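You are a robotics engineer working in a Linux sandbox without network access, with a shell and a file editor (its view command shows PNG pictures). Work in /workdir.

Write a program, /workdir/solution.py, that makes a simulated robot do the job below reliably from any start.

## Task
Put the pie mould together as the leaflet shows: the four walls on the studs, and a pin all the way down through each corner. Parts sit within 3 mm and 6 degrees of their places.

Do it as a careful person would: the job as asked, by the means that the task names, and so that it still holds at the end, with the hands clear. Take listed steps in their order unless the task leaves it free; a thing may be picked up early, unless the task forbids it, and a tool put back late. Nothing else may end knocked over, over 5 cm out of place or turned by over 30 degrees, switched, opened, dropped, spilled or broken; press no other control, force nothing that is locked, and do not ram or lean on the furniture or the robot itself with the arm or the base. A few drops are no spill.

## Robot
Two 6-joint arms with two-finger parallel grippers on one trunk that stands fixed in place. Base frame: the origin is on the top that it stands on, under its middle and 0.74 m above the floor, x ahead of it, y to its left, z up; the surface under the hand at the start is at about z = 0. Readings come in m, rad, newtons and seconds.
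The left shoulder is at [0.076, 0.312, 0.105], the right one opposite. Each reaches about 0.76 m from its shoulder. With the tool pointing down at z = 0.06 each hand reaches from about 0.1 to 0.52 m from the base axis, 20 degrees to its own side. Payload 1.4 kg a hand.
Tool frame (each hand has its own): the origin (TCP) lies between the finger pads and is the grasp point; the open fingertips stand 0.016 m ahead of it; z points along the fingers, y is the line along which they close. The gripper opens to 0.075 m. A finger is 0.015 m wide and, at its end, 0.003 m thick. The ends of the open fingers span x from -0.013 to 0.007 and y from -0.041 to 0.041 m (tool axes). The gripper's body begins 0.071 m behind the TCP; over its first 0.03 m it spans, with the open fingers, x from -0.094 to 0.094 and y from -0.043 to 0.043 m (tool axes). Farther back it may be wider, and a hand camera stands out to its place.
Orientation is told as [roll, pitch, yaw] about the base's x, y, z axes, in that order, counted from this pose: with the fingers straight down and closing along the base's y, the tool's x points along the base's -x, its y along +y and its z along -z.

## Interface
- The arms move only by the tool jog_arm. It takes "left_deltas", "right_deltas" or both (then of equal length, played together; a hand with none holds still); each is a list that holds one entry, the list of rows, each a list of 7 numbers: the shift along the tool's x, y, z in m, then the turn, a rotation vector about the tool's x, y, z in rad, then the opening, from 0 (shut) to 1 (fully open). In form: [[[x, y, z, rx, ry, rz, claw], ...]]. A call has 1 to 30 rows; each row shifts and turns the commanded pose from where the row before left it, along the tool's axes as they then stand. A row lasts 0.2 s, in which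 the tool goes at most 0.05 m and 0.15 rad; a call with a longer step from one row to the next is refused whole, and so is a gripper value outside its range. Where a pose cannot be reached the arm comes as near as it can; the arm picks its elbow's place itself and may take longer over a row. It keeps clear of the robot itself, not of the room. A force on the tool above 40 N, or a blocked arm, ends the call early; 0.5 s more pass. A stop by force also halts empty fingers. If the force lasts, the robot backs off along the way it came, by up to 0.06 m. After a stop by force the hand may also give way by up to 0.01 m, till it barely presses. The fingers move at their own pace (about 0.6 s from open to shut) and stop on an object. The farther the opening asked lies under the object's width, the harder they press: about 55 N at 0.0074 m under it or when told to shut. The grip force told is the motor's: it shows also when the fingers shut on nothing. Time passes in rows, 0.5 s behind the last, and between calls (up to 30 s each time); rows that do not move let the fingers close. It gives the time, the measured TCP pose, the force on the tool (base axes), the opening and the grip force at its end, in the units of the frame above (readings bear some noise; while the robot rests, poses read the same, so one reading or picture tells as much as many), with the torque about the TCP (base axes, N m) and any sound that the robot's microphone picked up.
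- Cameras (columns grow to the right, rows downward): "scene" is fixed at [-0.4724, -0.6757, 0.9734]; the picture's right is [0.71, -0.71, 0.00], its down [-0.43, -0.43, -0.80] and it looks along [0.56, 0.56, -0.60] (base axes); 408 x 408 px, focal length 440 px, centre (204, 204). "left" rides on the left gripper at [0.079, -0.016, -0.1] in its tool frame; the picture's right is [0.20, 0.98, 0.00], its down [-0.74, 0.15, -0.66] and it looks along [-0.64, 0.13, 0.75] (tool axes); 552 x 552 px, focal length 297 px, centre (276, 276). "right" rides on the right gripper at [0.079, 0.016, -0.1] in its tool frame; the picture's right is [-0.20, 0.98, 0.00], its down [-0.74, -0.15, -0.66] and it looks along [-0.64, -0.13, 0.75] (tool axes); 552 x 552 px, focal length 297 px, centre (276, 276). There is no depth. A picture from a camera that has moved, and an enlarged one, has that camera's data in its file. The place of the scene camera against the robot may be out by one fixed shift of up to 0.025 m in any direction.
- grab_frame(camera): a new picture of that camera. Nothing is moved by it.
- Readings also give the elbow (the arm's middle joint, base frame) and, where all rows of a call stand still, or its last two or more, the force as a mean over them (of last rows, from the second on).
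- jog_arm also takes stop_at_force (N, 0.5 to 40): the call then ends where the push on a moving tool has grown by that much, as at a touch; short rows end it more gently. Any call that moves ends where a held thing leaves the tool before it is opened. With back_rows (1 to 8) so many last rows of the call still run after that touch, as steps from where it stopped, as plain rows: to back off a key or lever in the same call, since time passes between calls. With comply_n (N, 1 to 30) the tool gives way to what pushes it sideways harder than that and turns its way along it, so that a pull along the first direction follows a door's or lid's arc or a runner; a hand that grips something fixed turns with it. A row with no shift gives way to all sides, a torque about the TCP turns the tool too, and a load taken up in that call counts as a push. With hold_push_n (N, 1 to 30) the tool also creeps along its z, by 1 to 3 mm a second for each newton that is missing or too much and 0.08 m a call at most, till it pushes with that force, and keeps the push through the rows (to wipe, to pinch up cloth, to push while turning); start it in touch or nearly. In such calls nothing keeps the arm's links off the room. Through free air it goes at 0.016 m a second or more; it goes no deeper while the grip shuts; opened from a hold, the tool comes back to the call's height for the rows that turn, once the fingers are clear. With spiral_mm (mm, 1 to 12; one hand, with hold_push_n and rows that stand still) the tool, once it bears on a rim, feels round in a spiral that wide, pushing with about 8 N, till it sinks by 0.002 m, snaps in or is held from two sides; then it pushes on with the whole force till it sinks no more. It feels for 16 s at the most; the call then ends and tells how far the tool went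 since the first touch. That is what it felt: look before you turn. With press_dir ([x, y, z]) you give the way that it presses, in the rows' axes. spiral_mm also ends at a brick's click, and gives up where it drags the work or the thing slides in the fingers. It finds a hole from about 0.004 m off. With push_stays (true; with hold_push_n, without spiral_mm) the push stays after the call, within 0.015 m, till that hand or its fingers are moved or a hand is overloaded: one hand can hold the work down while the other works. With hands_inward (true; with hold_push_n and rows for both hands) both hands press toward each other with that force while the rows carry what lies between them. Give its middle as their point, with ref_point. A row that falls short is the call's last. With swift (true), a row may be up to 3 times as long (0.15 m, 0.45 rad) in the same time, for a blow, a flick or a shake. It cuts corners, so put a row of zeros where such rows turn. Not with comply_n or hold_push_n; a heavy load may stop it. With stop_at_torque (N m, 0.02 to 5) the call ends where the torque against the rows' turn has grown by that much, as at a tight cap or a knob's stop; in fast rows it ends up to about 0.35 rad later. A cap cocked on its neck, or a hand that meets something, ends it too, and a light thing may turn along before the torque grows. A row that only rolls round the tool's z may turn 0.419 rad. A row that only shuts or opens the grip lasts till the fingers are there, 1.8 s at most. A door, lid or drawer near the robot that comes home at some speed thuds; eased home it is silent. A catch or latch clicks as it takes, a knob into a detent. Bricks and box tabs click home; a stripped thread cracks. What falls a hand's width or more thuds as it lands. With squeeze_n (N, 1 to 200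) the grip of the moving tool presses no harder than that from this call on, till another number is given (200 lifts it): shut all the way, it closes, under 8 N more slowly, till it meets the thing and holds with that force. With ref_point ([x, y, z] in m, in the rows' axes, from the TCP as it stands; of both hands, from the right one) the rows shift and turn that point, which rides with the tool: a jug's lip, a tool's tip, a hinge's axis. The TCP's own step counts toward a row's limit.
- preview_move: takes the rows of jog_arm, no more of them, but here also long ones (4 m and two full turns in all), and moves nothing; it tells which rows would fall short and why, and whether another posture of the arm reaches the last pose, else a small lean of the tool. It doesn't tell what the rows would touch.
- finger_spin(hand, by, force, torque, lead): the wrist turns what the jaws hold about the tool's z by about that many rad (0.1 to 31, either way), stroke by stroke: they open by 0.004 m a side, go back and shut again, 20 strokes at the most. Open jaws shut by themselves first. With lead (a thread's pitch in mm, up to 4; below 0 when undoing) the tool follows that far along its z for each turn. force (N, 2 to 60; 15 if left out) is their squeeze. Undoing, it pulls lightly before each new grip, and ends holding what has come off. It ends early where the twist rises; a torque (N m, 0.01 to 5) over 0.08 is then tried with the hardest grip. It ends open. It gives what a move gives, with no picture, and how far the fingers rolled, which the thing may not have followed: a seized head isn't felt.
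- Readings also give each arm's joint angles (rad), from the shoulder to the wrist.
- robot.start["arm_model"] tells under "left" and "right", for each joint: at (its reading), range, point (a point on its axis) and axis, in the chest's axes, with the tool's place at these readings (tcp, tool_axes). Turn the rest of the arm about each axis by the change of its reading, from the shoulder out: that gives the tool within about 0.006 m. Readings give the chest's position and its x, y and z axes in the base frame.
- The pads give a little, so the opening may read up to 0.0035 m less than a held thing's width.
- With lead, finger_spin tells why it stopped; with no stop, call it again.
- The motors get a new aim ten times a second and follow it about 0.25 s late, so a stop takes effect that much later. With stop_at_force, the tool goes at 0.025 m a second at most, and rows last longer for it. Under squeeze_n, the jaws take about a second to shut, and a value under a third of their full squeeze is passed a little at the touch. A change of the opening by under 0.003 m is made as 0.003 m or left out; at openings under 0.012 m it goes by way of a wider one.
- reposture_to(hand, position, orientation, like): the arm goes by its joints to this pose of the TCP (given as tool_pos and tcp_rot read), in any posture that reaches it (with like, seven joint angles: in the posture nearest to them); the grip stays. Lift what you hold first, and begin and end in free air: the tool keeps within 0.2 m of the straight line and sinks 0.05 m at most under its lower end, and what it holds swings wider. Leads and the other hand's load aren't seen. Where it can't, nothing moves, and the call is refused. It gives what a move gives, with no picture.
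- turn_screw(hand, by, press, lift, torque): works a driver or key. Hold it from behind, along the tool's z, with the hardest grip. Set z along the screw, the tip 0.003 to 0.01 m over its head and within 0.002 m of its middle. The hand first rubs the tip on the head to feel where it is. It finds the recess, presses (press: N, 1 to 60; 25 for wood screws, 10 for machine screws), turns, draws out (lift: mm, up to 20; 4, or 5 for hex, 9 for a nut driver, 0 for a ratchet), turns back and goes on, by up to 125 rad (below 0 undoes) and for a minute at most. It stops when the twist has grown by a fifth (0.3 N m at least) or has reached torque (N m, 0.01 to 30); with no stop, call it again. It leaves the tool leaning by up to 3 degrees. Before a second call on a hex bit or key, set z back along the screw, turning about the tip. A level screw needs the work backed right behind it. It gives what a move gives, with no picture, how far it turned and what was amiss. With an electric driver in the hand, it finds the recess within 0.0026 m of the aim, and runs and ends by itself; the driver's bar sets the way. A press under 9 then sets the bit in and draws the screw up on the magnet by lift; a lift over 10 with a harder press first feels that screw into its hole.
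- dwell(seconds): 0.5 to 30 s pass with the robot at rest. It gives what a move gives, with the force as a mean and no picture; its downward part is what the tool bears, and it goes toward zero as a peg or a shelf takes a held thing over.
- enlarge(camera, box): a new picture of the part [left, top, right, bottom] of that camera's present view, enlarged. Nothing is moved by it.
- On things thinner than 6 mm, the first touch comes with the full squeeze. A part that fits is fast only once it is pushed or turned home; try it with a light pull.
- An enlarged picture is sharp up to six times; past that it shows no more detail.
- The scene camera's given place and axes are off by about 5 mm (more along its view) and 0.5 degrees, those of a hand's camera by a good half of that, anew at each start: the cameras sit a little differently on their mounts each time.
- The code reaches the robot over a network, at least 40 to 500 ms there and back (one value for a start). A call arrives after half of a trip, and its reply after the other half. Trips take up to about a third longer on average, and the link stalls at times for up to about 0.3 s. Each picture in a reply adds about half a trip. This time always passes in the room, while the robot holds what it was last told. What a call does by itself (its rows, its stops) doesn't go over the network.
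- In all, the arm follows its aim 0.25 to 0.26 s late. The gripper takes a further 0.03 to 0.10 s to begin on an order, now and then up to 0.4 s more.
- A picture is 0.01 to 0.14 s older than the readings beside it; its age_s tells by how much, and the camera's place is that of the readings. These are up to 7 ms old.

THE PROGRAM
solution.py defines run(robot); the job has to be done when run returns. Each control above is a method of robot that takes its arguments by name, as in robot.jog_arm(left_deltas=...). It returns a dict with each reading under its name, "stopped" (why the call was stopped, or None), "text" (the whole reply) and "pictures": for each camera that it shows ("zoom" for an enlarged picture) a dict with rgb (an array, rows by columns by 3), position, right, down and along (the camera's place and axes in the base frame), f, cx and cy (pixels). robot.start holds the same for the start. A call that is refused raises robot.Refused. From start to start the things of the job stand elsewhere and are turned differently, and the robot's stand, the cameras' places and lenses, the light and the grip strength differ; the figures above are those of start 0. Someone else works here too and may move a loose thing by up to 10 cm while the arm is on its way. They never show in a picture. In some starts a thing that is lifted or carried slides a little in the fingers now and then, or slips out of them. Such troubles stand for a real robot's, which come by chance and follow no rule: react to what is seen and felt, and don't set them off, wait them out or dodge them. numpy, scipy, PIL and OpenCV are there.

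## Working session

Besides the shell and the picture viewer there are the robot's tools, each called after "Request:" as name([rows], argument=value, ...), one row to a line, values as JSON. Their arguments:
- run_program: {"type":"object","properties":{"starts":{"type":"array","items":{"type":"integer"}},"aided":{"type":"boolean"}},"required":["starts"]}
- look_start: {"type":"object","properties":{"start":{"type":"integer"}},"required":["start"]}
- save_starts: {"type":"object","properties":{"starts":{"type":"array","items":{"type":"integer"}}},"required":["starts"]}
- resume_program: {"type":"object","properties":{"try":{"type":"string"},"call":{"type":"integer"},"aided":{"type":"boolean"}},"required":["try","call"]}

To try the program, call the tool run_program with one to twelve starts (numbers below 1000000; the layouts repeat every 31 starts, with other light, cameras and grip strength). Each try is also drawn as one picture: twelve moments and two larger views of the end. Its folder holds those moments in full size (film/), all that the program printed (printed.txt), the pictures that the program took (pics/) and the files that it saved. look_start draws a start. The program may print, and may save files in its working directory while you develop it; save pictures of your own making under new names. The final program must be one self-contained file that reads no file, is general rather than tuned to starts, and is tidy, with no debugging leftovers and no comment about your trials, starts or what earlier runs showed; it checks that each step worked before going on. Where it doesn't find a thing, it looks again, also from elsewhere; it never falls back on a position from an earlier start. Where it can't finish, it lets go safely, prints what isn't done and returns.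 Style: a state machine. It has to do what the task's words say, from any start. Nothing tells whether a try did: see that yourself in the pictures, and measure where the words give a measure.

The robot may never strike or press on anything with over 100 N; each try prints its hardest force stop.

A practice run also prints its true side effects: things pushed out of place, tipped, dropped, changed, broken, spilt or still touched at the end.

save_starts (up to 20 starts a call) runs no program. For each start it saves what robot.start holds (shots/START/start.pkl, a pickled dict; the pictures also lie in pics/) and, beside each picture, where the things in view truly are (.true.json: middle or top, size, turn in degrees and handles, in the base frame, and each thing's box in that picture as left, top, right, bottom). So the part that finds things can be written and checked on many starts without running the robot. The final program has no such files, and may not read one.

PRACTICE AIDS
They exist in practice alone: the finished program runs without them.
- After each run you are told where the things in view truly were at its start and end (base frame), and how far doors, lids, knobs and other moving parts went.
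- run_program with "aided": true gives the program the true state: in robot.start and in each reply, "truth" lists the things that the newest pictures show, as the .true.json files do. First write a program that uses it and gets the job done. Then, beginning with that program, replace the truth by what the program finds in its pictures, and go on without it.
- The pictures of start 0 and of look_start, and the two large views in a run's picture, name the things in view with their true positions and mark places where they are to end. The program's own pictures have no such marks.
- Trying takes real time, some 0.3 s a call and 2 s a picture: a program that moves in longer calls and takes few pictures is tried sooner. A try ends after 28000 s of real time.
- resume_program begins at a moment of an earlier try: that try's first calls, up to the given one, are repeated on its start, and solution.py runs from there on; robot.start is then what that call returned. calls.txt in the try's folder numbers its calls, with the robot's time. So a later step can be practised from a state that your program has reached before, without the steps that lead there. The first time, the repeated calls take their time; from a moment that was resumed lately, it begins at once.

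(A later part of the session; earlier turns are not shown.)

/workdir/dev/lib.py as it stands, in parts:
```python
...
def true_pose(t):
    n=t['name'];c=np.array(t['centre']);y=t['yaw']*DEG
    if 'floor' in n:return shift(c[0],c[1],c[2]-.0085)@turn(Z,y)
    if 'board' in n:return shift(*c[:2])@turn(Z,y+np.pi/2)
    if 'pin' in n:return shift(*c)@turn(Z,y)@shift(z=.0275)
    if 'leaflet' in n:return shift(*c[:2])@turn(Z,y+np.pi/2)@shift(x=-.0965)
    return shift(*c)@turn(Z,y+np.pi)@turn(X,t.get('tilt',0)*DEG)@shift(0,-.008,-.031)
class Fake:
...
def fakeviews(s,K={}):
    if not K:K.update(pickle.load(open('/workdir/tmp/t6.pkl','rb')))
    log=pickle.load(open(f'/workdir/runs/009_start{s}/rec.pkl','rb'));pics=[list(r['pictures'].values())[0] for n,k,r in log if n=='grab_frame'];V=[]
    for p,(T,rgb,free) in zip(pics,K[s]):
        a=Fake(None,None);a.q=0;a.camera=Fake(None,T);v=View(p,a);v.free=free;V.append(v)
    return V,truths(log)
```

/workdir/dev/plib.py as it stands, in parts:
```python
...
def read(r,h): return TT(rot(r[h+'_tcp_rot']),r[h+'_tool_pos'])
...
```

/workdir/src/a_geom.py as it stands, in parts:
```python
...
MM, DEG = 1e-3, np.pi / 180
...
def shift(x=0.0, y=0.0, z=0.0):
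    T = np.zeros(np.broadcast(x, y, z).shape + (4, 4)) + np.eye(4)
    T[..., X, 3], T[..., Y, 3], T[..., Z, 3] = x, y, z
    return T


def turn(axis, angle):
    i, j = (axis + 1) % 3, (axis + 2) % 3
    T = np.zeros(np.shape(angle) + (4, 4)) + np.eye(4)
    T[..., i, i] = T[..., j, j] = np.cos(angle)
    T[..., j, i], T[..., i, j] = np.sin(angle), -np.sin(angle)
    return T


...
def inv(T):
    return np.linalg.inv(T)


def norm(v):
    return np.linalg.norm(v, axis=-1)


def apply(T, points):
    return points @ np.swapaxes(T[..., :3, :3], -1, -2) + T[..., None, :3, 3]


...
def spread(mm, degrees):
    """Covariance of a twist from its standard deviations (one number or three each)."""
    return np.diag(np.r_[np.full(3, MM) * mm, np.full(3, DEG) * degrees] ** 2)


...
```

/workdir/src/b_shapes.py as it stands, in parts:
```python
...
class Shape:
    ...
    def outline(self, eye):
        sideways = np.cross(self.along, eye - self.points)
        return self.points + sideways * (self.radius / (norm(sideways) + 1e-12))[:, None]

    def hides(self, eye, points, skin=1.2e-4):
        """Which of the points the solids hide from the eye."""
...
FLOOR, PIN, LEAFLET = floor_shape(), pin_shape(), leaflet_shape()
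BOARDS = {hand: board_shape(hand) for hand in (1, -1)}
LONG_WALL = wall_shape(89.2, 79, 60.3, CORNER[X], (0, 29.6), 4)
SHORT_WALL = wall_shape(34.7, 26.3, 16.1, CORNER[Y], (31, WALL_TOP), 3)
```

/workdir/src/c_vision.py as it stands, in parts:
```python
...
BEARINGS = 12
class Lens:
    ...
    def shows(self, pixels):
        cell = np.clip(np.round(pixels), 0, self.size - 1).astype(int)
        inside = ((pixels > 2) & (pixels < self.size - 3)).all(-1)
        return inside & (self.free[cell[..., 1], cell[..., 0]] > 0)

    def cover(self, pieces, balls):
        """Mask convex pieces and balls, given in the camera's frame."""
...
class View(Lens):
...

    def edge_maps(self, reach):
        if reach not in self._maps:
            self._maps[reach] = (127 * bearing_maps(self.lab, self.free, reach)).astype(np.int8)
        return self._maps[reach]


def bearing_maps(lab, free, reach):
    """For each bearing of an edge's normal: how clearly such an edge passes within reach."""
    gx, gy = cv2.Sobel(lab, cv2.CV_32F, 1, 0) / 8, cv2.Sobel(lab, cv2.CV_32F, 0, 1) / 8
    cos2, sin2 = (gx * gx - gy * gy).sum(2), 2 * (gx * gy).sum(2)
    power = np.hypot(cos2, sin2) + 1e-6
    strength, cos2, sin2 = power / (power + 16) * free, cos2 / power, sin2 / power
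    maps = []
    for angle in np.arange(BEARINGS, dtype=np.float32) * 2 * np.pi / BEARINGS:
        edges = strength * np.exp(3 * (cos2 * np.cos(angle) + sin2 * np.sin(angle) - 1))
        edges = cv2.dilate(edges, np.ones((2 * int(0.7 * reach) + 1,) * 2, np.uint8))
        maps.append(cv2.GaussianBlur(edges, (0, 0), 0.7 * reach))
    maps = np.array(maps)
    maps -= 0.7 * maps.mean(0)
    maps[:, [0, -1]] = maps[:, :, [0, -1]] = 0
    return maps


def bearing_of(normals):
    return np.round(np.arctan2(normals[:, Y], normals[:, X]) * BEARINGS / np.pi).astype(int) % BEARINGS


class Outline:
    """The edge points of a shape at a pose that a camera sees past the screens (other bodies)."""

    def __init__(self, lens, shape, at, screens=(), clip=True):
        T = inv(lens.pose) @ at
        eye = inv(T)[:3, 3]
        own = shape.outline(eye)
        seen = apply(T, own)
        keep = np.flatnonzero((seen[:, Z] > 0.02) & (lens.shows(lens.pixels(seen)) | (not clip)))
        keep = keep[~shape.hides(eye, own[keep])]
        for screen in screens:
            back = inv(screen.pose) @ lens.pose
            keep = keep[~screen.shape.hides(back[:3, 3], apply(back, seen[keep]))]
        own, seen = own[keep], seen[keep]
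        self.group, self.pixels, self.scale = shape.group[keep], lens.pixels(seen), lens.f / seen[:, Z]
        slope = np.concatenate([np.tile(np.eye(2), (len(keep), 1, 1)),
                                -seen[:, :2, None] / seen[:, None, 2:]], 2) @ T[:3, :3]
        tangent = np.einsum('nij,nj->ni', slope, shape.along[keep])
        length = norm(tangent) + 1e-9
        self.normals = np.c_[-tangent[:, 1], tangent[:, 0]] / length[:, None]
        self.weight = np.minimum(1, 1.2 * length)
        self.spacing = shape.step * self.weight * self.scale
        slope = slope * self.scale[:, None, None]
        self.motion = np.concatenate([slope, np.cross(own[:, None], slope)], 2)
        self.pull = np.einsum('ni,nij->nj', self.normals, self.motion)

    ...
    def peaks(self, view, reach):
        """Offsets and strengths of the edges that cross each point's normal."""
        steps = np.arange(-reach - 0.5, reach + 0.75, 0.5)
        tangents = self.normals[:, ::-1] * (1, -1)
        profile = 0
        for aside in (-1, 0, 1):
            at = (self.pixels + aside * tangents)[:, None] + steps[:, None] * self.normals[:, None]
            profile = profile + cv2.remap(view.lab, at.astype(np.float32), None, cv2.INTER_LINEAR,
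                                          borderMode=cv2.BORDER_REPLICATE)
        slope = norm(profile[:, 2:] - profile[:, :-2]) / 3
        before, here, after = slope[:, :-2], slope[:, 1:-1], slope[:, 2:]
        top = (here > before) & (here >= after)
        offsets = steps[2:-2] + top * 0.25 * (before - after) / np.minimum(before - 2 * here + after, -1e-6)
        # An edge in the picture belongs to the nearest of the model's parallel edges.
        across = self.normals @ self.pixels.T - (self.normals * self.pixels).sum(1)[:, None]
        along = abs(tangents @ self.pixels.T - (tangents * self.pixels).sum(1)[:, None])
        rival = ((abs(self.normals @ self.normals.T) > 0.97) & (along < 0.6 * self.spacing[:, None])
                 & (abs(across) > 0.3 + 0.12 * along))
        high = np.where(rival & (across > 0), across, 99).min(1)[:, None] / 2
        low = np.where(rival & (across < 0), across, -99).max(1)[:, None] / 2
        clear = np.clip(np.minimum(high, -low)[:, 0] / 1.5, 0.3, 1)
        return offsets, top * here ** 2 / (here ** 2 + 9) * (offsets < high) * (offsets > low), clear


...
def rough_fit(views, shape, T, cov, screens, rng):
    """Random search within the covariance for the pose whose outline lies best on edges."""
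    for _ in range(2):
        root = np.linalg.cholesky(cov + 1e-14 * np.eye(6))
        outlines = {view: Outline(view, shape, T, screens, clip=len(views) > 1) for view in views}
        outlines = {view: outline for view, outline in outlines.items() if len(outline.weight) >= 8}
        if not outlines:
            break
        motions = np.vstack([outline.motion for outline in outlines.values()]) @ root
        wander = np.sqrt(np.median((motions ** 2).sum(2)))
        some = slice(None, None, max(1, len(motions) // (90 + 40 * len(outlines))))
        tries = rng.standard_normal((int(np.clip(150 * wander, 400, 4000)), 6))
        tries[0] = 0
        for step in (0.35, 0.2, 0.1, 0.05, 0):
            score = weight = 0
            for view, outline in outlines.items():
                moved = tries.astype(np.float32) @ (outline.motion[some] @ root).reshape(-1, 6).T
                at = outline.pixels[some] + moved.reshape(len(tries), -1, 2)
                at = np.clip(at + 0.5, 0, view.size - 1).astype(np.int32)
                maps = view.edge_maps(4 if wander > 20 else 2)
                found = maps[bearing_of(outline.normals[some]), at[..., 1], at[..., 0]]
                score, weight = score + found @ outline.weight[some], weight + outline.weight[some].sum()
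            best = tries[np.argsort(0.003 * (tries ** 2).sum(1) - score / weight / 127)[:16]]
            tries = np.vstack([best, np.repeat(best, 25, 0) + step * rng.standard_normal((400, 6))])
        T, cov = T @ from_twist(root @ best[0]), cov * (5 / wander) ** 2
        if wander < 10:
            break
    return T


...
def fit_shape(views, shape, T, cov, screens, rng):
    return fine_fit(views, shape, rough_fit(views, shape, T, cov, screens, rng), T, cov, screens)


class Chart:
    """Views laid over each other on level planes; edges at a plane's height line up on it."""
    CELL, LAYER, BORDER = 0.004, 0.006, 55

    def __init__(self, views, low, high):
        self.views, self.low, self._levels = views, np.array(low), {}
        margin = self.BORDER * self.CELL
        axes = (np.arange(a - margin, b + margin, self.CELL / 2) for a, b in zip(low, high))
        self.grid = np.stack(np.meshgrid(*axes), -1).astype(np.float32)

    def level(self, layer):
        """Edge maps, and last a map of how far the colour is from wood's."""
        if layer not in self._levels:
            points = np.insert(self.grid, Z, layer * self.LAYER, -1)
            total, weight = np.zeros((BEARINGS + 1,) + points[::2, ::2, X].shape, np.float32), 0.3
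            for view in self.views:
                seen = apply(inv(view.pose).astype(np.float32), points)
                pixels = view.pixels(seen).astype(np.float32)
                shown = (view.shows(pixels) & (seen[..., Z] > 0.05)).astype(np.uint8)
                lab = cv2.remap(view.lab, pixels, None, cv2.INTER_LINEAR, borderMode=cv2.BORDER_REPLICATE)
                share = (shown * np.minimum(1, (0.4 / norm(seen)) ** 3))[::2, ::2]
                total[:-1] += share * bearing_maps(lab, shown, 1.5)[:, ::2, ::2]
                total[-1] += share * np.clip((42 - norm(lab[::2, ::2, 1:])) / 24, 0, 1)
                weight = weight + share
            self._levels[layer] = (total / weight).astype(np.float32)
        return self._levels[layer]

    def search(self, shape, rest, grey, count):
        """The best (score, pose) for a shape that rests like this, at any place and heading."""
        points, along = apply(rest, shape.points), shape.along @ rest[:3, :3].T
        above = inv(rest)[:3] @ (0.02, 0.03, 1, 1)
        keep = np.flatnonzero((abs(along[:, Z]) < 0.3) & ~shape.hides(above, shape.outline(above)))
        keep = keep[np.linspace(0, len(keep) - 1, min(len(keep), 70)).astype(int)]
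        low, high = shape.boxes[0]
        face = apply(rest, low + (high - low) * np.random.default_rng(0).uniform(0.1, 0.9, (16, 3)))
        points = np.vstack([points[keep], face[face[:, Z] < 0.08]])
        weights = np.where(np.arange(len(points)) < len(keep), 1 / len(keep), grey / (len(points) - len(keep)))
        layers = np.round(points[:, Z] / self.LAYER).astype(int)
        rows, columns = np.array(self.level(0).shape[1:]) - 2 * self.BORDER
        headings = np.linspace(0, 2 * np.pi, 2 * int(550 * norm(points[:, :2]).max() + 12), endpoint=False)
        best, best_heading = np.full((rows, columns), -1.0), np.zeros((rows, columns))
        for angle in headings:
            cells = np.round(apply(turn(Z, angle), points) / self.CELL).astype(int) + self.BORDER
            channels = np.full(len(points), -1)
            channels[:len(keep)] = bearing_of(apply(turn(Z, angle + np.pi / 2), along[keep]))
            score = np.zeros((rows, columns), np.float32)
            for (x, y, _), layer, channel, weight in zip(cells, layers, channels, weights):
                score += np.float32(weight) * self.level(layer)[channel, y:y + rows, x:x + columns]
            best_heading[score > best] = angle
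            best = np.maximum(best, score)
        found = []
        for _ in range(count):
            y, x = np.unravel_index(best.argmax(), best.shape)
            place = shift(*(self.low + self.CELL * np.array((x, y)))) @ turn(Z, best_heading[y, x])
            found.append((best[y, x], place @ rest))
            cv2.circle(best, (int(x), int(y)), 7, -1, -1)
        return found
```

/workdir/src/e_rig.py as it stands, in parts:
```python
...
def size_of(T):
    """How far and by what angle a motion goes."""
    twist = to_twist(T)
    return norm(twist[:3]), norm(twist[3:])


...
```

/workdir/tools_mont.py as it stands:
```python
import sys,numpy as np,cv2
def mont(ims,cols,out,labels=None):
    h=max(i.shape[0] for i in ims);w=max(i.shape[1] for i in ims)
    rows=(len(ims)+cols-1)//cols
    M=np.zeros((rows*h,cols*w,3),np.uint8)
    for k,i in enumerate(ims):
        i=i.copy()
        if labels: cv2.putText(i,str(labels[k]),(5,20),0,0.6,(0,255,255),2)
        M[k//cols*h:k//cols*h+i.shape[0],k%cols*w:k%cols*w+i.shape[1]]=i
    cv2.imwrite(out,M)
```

View /workdir/tmp/a.png

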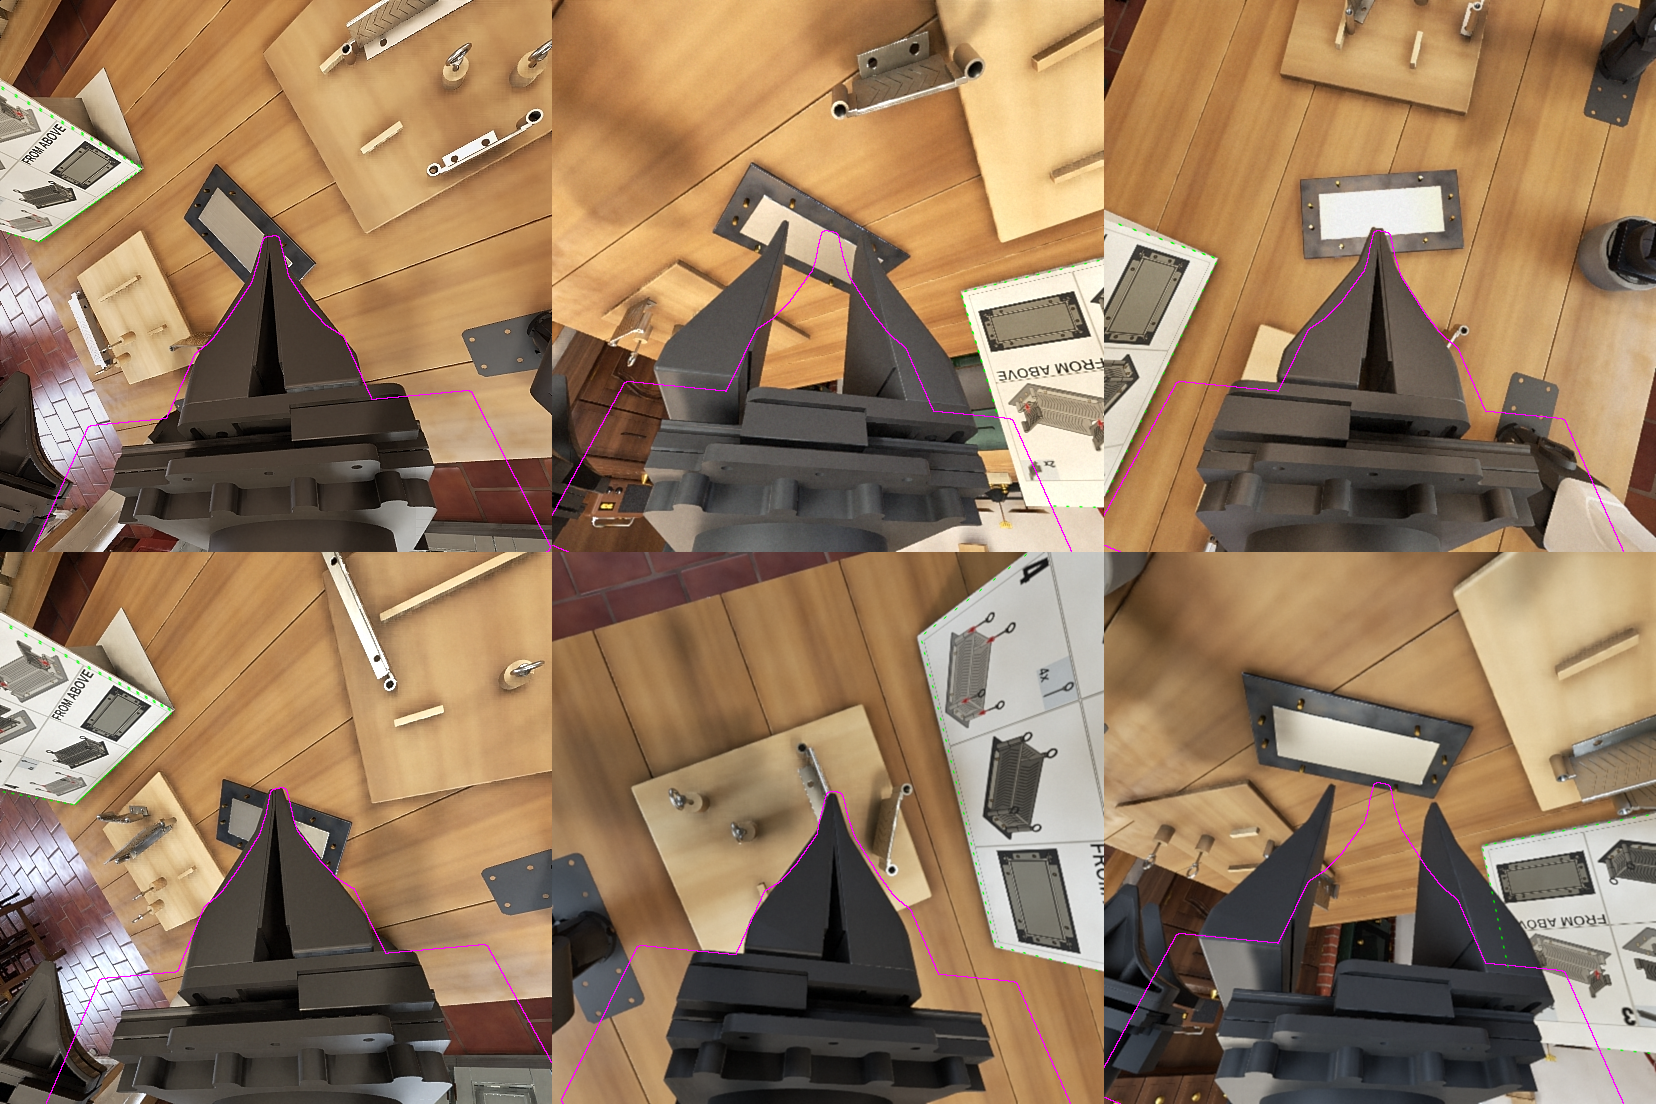

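```bash
cd /workdir; python - <<'E'
s=open('src/c_vision.py').read()
old=s[s.index("    def edge_maps(self"):s.index("class Outline")]
new='''    def edge_maps(self, reach):
        if reach not in self._maps:
            self._maps[reach] = (127 * self.bearing_maps(np.eye(4), reach)).astype(np.int8)
        return self._maps[reach]

    def bearing_maps(self, plane, reach):
        """For each bearing in a plane: how clearly an edge that runs so passes within reach."""
        gx, gy = cv2.Sobel(self.lab, cv2.CV_32F, 1, 0) / 8, cv2.Sobel(self.lab, cv2.CV_32F, 0, 1) / 8
        cos2, sin2 = (gy * gy - gx * gx).sum(2), -2 * (gx * gy).sum(2)
        power = np.hypot(cos2, sin2) + 1e-6
        strength, cos2, sin2 = power / (power + 16) * self.free, cos2 / power, sin2 / power
        u, v = ((np.arange(self.size) - self.centre[:, None]) / self.f).astype(np.float32)
        maps = []
        for way in (plane @ turn(Z, np.arange(BEARINGS) * np.pi / BEARINGS))[:, :3, X].astype(np.float32):
            x, y = way[X] - u * way[Z], way[Y] - v[:, None] * way[Z]
            agreement = (cos2 * (x * x - y * y) + sin2 * (2 * x * y)) / (x * x + y * y + 1e-9)
            edges = cv2.dilate(strength * np.exp(3 * agreement - 3), np.ones((2 * int(0.7 * reach) + 1,) * 2))
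            maps.append(cv2.GaussianBlur(edges, (0, 0), 0.7 * reach))
        maps = np.array(maps)
        maps -= 0.7 * maps.mean(0)
        maps[:, [0, -1]] = maps[:, :, [0, -1]] = 0
        return maps


def bearing_of(ways):
    return np.round(np.arctan2(ways[:, Y], ways[:, X]) * BEARINGS / np.pi).astype(int) % BEARINGS


'''
s=s.replace(old,new)
s=s.replace("""        self.normals = np.c_[-tangent[:, 1], tangent[:, 0]] / length[:, None]
""","""        self.tangents = tangent / length[:, None]
        self.normals = self.tangents[:, ::-1] * (-1, 1)
""").replace("        tangents = self.normals[:, ::-1] * (1, -1)\n","").replace("aside * tangents","aside * self.tangents").replace("abs(tangents @ self.pixels.T - (tangents *","abs(self.tangents @ self.pixels.T - (self.tangents *").replace("bearing_of(outline.normals[some])","bearing_of(outline.tangents[some])")
old=s[s.index("class Chart"):s.index("    def search(")]
new='''class Chart:
    """Views laid over each other on level planes; edges at a plane's height line up on it."""
    CELL, LAYER, BORDER = 0.004, 0.006, 60

    def __init__(self, views, low, high):
        self.low, self._levels, self.sheets = np.array(low), {}, {}
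        self.cells = ((high - self.low) / self.CELL).astype(int)
        for view in views:
            grey = np.clip((42 - norm(view.lab[..., 1:])) / 24, 0, 1)
            maps = np.vstack([view.bearing_maps(inv(view.pose), 2), grey[None]])
            self.sheets[view] = (127 * maps + 128).astype(np.uint8)

    def level(self, layer):
        """Edge maps, and last a map of how far the colour is from wood's."""
        if layer not in self._levels:
            axes = (low + self.CELL * np.arange(-self.BORDER, count + self.BORDER)
                    for low, count in zip(self.low, self.cells))
            points = np.insert(np.stack(np.meshgrid(*axes), -1), Z, layer * self.LAYER, -1)
            total, weight = 0, np.float32(0.3)
            for view, sheets in self.sheets.items():
                seen = apply(inv(view.pose), points)
                pixels = view.pixels(seen).astype(np.float32)
                share = np.float32(view.shows(pixels) * np.minimum(1, 0.4 / norm(seen)) ** 3)
                maps = np.float32([cv2.remap(sheet, pixels, None, cv2.INTER_NEAREST) for sheet in sheets])
                total, weight = total + share * (maps - 128), weight + share
            self._levels[layer] = total / (127 * weight)
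        return self._levels[layer]

'''
s=s.replace(old,new)
old=s[s.index("        rows, columns = np.array(self.level(0)"):s.index("        found = []")]
new='''        columns, rows = self.cells
        headings = np.linspace(0, 2 * np.pi, 2 * int(500 * norm(points[:, :2]).max() + 12), endpoint=False)
        best, best_heading = np.full((rows, columns), -1, np.float32), np.zeros((rows, columns))
        for angle in headings:
            cells = np.round(apply(turn(Z, angle), points) / self.CELL).astype(int) + self.BORDER
            channels = np.full(len(points), -1)
            channels[:len(keep)] = bearing_of(apply(turn(Z, angle), along[keep]))
            score = np.zeros((rows, columns), np.float32)
            for (x, y, _), layer, channel, weight in zip(cells, layers, channels, weights):
                cv2.scaleAdd(self.level(layer)[channel, y:y + rows, x:x + columns], weight, score, score)
            best_heading[score > best] = angle
            best = np.maximum(best, score)
'''
s=s.replace(old,new)
open('src/c_vision.py','w').write(s)
E
python dev/t8.py 0 5 9
```

```text
== 0
floor 0.69(1 179 t0) 0.55 0.53 5.330697536468506
pale 0.38(6 0 t0) 0.24 0.24 dark 0.35 0.29(1 0 t0) 0.23 8.317811012268066Traceback (most recent call last):
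  File "/workdir/dev/t8.py", line 21, in <module>
    print('leaf',rep('leaflet',C.search(LEAFLET,shift(z=.005)@turn(Y,28*DEG),.5,3)),time.time()-t0)
                               ~~~~~~~~^^^^^^^^^^^^^^^^^^^^^^^^^^^^^^^^^^^^^^^^^^^
  File "/workdir/src/c_vision.py", line 248, in search
    cv2.scaleAdd(self.level(layer)[channel, y:y + rows, x:x + columns], weight, score, score)
    ~~~~~~~~~~~~^^^^^^^^^^^^^^^^^^^^^^^^^^^^^^^^^^^^^^^^^^^^^^^^^^^^^^^^^^^^^^^^^^^^^^^^^^^^^
cv2.error: OpenCV(4.12.0) /io/opencv/modules/core/src/matmul.dispatch.cpp:657: error: (-215:Assertion failed) src1.size == src2.size in function 'scaleAdd'
```

```bash
cd /workdir; python - <<'E'
s=open('src/c_vision.py').read()
s=s.replace("keep = np.flatnonzero((abs(along[:, Z]) < 0.3) & ~shape.hides(above, shape.outline(above)))","level = (abs(along[:, Z]) < 0.3) & (points[:, Z] < 0.09)\n        keep = np.flatnonzero(level & ~shape.hides(above, shape.outline(above)))").replace("face[:, Z] < 0.08","face[:, Z] < 0.09")
open('src/c_vision.py','w').write(s)
E
python dev/t8.py 0 5 9
```

```text
== 0
floor 0.69(1 179 t0) 0.55 0.53 4.4005820751190186
pale 0.38(6 0 t0) 0.24 0.24 dark 0.35 0.29(1 0 t0) 0.23 6.488710165023804
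leaf 1.04(8 0 t0) 1.01(22 0 t0) 0.97 7.9684247970581055
long 0 0.41(4 -0 t0) 0.35 0.34 0.34 | 0.41(6 -0 t0) 0.37(23 -0 t0) 0.33 0.33
long 90 0.42 0.37 0.36 0.36 | 0.43 0.36 0.36 0.36
long -100 0.49 0.40 0.39 0.39 | 0.47 0.37 0.36 0.36
short 0 0.36(6 1 t0) 0.33(3 -2 t0) 0.32 0.32 | 0.43(3 -2 t0) 0.36 0.33 0.33
short 90 0.39 0.38 0.36 0.36 | 0.40 0.39 0.38 0.34
short -95 0.37 0.37 0.37 0.35 | 0.36 0.33 0.33 0.33
14.718826055526733 [np.int64(0), np.int64(1), np.int64(2), np.int64(3), np.int64(4), np.int64(5), np.int64(6), np.int64(7), np.int64(8), np.int64(9), np.int64(10), np.int64(11), np.int64(12), np.int64(13)]
== 5
floor 0.71(2 180 t0) 0.59 0.56 4.586666822433472
pale 0.37(4 -1 t0) 0.31 0.21 dark 0.36(3 1 t0) 0.32 0.22 7.069243431091309
leaf 1.08(4 -0 t0) 1.01 1.00 8.592459201812744
long 0 0.44(3 1 t0) 0.40(23 -179 t0) 0.38 0.35 | 0.46(2 1 t0) 0.41(23 -179 t0) 0.38 0.34
long 90 0.47(8 1 t0) 0.41 0.41 0.40 | 0.46(10 1 t0) 0.40 0.39 0.39
long -100 0.45(11 -178 t0) 0.42 0.38 0.38 | 0.42(12 -178 t0) 0.39 0.38 0.36
short 0 0.34 0.34 0.34 0.33 | 0.37(4 0 t0) 0.37(3 -1 t0) 0.36 0.36
short 90 0.37 0.37 0.36 0.36 | 0.39 0.38 0.37 0.36
short -95 0.37 0.37 0.35 0.34 | 0.36 0.36 0.34 0.33
16.02640724182129 [np.int64(0), np.int64(1), np.int64(2), np.int64(3), np.int64(4), np.int64(5), np.int64(6), np.int64(7), np.int64(8), np.int64(9), np.int64(10), np.int64(11), np.int64(12), np.int64(13)]
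== 9
floor 0.67(2 179 t0) 0.55 0.54 4.508981466293335
pale 0.40(1 -0 t0) 0.31 0.23 dark 0.38(4 1 t0) 0.36 0.24 7.351996421813965
leaf 1.03(18 1 t0) 1.02(18 1 t0) 0.99 9.040473937988281
long 0 0.38(2 -1 t0) 0.36 0.36(17 9 t0) 0.34 | 0.40(1 2 t0) 0.39(1 1 t0) 0.33 0.33
long 90 0.42 0.40 0.38 0.38 | 0.40 0.39 0.38 0.38
long -100 0.42 0.39 0.37 0.37 | 0.39 0.37 0.36 0.36
short 0 0.34 0.33 0.33 0.33 | 0.36 0.35 0.33 0.32
short 90 0.49(2 -1 t0) 0.44(4 -3 t0) 0.40 0.39 | 0.51(2 -3 t0) 0.49(4 -1 t0) 0.43 0.42
short -95 0.50(2 -177 t0) 0.48(4 -178 t0) 0.40 0.39 | 0.47(8 -178 t0) 0.43(2 -177 t0) 0.37 0.36
16.332079648971558 [np.int64(0), np.int64(1), np.int64(2), np.int64(3), np.int64(4), np.int64(5), np.int64(6), np.int64(7), np.int64(8), np.int64(9), np.int64(10), np.int64(11), np.int64(12), np.int64(13)]
```

```bash
cd /workdir; cat > dev/t8.py <<'E'
exec(open('/workdir/dev/lib.py').read())
rng=np.random.default_rng(0);ims=[]
def resting(shape,R):
    T=shift(*-(R[:3,:3]@shape.extent.mean(0)))@R
    return shift(z=-(apply(T,shape.points)[:,Z]-abs(shape.radius)).min())@T
for s in map(int,sys.argv[1:]):
    V,tr=fakeviews(s);V=V[2:];t0=time.time();print('==',s,[(t['name'][:5],t['centre'],t['tilt']) for t in tr if 'wall' in t['name']]);scr=[]
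    for t in tr:
        if 'floor' in t['name']:P=Fake(FLOOR,true_pose(t))
        elif 'leaflet' in t['name']:P=Fake(LEAFLET,true_pose(t)@shift(z=.005)@turn(Y,28*DEG))
        elif 'board' in t['name']:scr.append(Fake(BOARDS[1 if 'pale' in t['name'] else -1],true_pose(t)));continue
        else:continue
        for v in V:v.cover([apply(inv(v.pose)@P.pose,P.shape.corners)],np.zeros((0,4)))
    C=Chart(V,(.1,-.6),(.62,.7))
    for n,sh,a in(('long',LONG_WALL,100),('short',SHORT_WALL,95)):
        c=sorted([(sc,tilt,z,T) for tilt in(0,90,-a) for z in(0,.012) for sc,T in C.search(sh,shift(z=z)@resting(sh,turn(X,tilt*DEG)),.15,5)],key=lambda c:-c[0])[:20];out=[]
        for sc,tilt,z,T in c:
            f=fit_shape(V,sh,T,spread(4,3),scr,rng)
            e=min((norm(apply(f.pose,np.array([[0,.008,.031]]))[0]-t['centre'])*1000,min(size_of(inv(true_pose(dict(t,tilt=k*t['tilt'])))@f.pose)[1] for k in(1,-1))/DEG) for t in tr if n in t['name'])
            out.append((f.quality,'%.2f/%d[%.2f %d]'%(f.quality,f.count,sc,tilt)+('(%.0f %.0f)'%e if e[0]<35 else '')))
        print(n,' '.join(o[1] for o in sorted(out)[::-1][:11]))
    print(time.time()-t0)
E
python dev/t8.py 0 2 > tmp/o1 & python dev/t8.py 5 9; wait; cat tmp/o1
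```

```text
== 5 [('long ', [0.362, 0.327, 0.043], 0), ('short', [0.217, 0.24, 0.043], 0), ('long ', [0.502, -0.319, 0.017], 96), ('short', [0.195, -0.162, 0.043], 0)]
long 0.58/956[0.48 0](4 2) 0.57/946[0.46 0](3 1) 0.49/1472[0.47 90](6 2) 0.49/1472[0.49 90](6 3) 0.43/1328[0.46 -100](14 179) 0.42/349[0.42 0](21 178) 0.42/1364[0.44 -100](11 177) 0.39/394[0.43 0](25 180) 0.38/551[0.35 90](29 178) 0.35/675[0.45 0](16 179) 0.34/650[0.35 90](33 180)
short 0.60/710[0.39 0](3 1) 0.57/211[0.31 -95] 0.51/797[0.38 0](3 1) 0.51/798[0.34 0](3 1) 0.45/295[0.29 -95] 0.43/473[0.37 0] 0.43/783[0.38 0] 0.41/469[0.35 0] 0.39/514[0.33 -95] 0.38/686[0.30 -95] 0.37/118[0.30 -95]
30.201053142547607
== 9 [('long ', [0.355, 0.395, 0.043], 0), ('short', [0.312, 0.203, 0.014], 85), ('long ', [0.197, -0.143, 0.043], 0), ('short', [0.35, -0.122, 0.022], 90)]
long 0.58/880[0.38 0](2 1) 0.57/878[0.40 0](4 1) 0.57/989[0.36 0](3 1) 0.56/997[0.36 0](3 1) 0.51/681[0.35 -100] 0.43/815[0.39 90] 0.42/473[0.36 90](34 94) 0.42/802[0.39 90] 0.41/689[0.37 90] 0.40/755[0.35 90] 0.40/808[0.36 90]
short 0.71/723[0.41 90](1 2) 0.67/743[0.39 90](1 2) 0.62/1590[0.47 90](4 1) 0.62/559[0.39 -95](6 179) 0.61/1592[0.54 90](4 1) 0.56/1143[0.50 -95](7 179) 0.55/1053[0.51 -95](14 179) 0.48/396[0.31 0] 0.45/586[0.30 0] 0.42/231[0.28 -95] 0.40/663[0.30 -95]
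26.50670838356018
== 0 [('long ', [0.326, 0.567, 0.004], 100), ('short', [0.206, 0.209, 0.031], 0), ('long ', [0.456, -0.311, 0.043], 0), ('short', [0.303, -0.285, 0.043], 0)]
long 0.54/1054[0.50 -100](6 3) 0.54/1054[0.47 -100](6 3) 0.44/1305[0.43 0](4 1) 0.43/1217[0.41 0](3 0) 0.42/685[0.39 -100](28 180) 0.40/1137[0.43 90](11 179) 0.39/1149[0.43 90](12 180) 0.38/1018[0.37 -100](29 3) 0.38/1066[0.39 -100](21 4) 0.37/1278[0.38 0](21 3) 0.36/1025[0.37 90]
short 0.61/729[0.34 0](3 1) 0.61/729[0.36 0](3 1) 0.59/697[0.41 0](4 1) 0.57/780[0.48 0](4 1) 0.38/847[0.36 -95] 0.38/820[0.37 -95] 0.35/878[0.35 -95] 0.33/1103[0.32 0] 0.32/986[0.32 0] 0.32/875[0.31 -95] 0.32/592[0.32 -95]
31.143251657485962
== 2 [('long ', [0.398, 0.336, 0.043], 0), ('short', [0.428, 0.173, 0.031], 0), ('long ', [0.218, -0.255, 0.043], 0), ('short', [0.402, -0.09, 0.007], 95)]
long 0.63/710[0.50 0](6 2) 0.61/858[0.52 0](5 2) 0.54/1078[0.47 0](4 1) 0.53/1081[0.50 0](3 1) 0.51/380[0.39 -100] 0.44/332[0.38 90] 0.42/580[0.42 -100] 0.41/1147[0.39 0](19 1) 0.40/552[0.39 0] 0.39/886[0.40 0](29 2) 0.39/846[0.39 -100]
short 0.59/969[0.40 -95](3 1) 0.58/969[0.52 -95](3 1) 0.50/1184[0.41 0](3 1) 0.42/560[0.38 0] 0.41/616[0.36 0] 0.41/882[0.39 0] 0.40/673[0.38 0] 0.39/527[0.36 0] 0.38/960[0.38 0] 0.37/661[0.36 0] 0.36/703[0.34 -95]
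29.03365135192871
```

```bash
cd /workdir; ls runs; ls runs/00[1-4]*/pics | head -60; ls tmp
```

```text
003_start9
004_start9
005_start2
005_start28
006_start0
006_start1
006_start10
006_start19
006_start2
006_start25
006_start28
006_start3
006_start4
006_start5
006_start6
006_start9
007_start1
007_start3
008_start0
008_start3
009_start0
009_start1
009_start10
009_start11
009_start2
009_start3
009_start4
009_start5
009_start6
009_start7
009_start8
009_start9
runs/003_start9/pics:
000_left.json
000_left.png
000_right.json
000_right.png
000_scene.json
000_scene.png

runs/004_start9/pics:
000_left.json
000_left.png
000_right.json
000_right.png
000_scene.json
000_scene.png
001_zoom.json
001_zoom.png
005_left.json
005_left.png
006_zoom.json
006_zoom.png
a.png
b.png
cal1.pkl
o.txt
o1
sc0.png
sc1.png
sc2.png
t2.pkl
t4.pkl
t6.pkl
truth.txt
w2.png
w28.png
wall1.pkl
z2.png
z28.png
```

```bash
cd /workdir; python - <<'E'
import cv2
from tools_mont import mont
mont([cv2.imread('runs/004_start9/pics/'+n) for n in('001_zoom.png','005_left.png','006_zoom.png')],3,'tmp/a.png')
E
```

```text
(no output)
```

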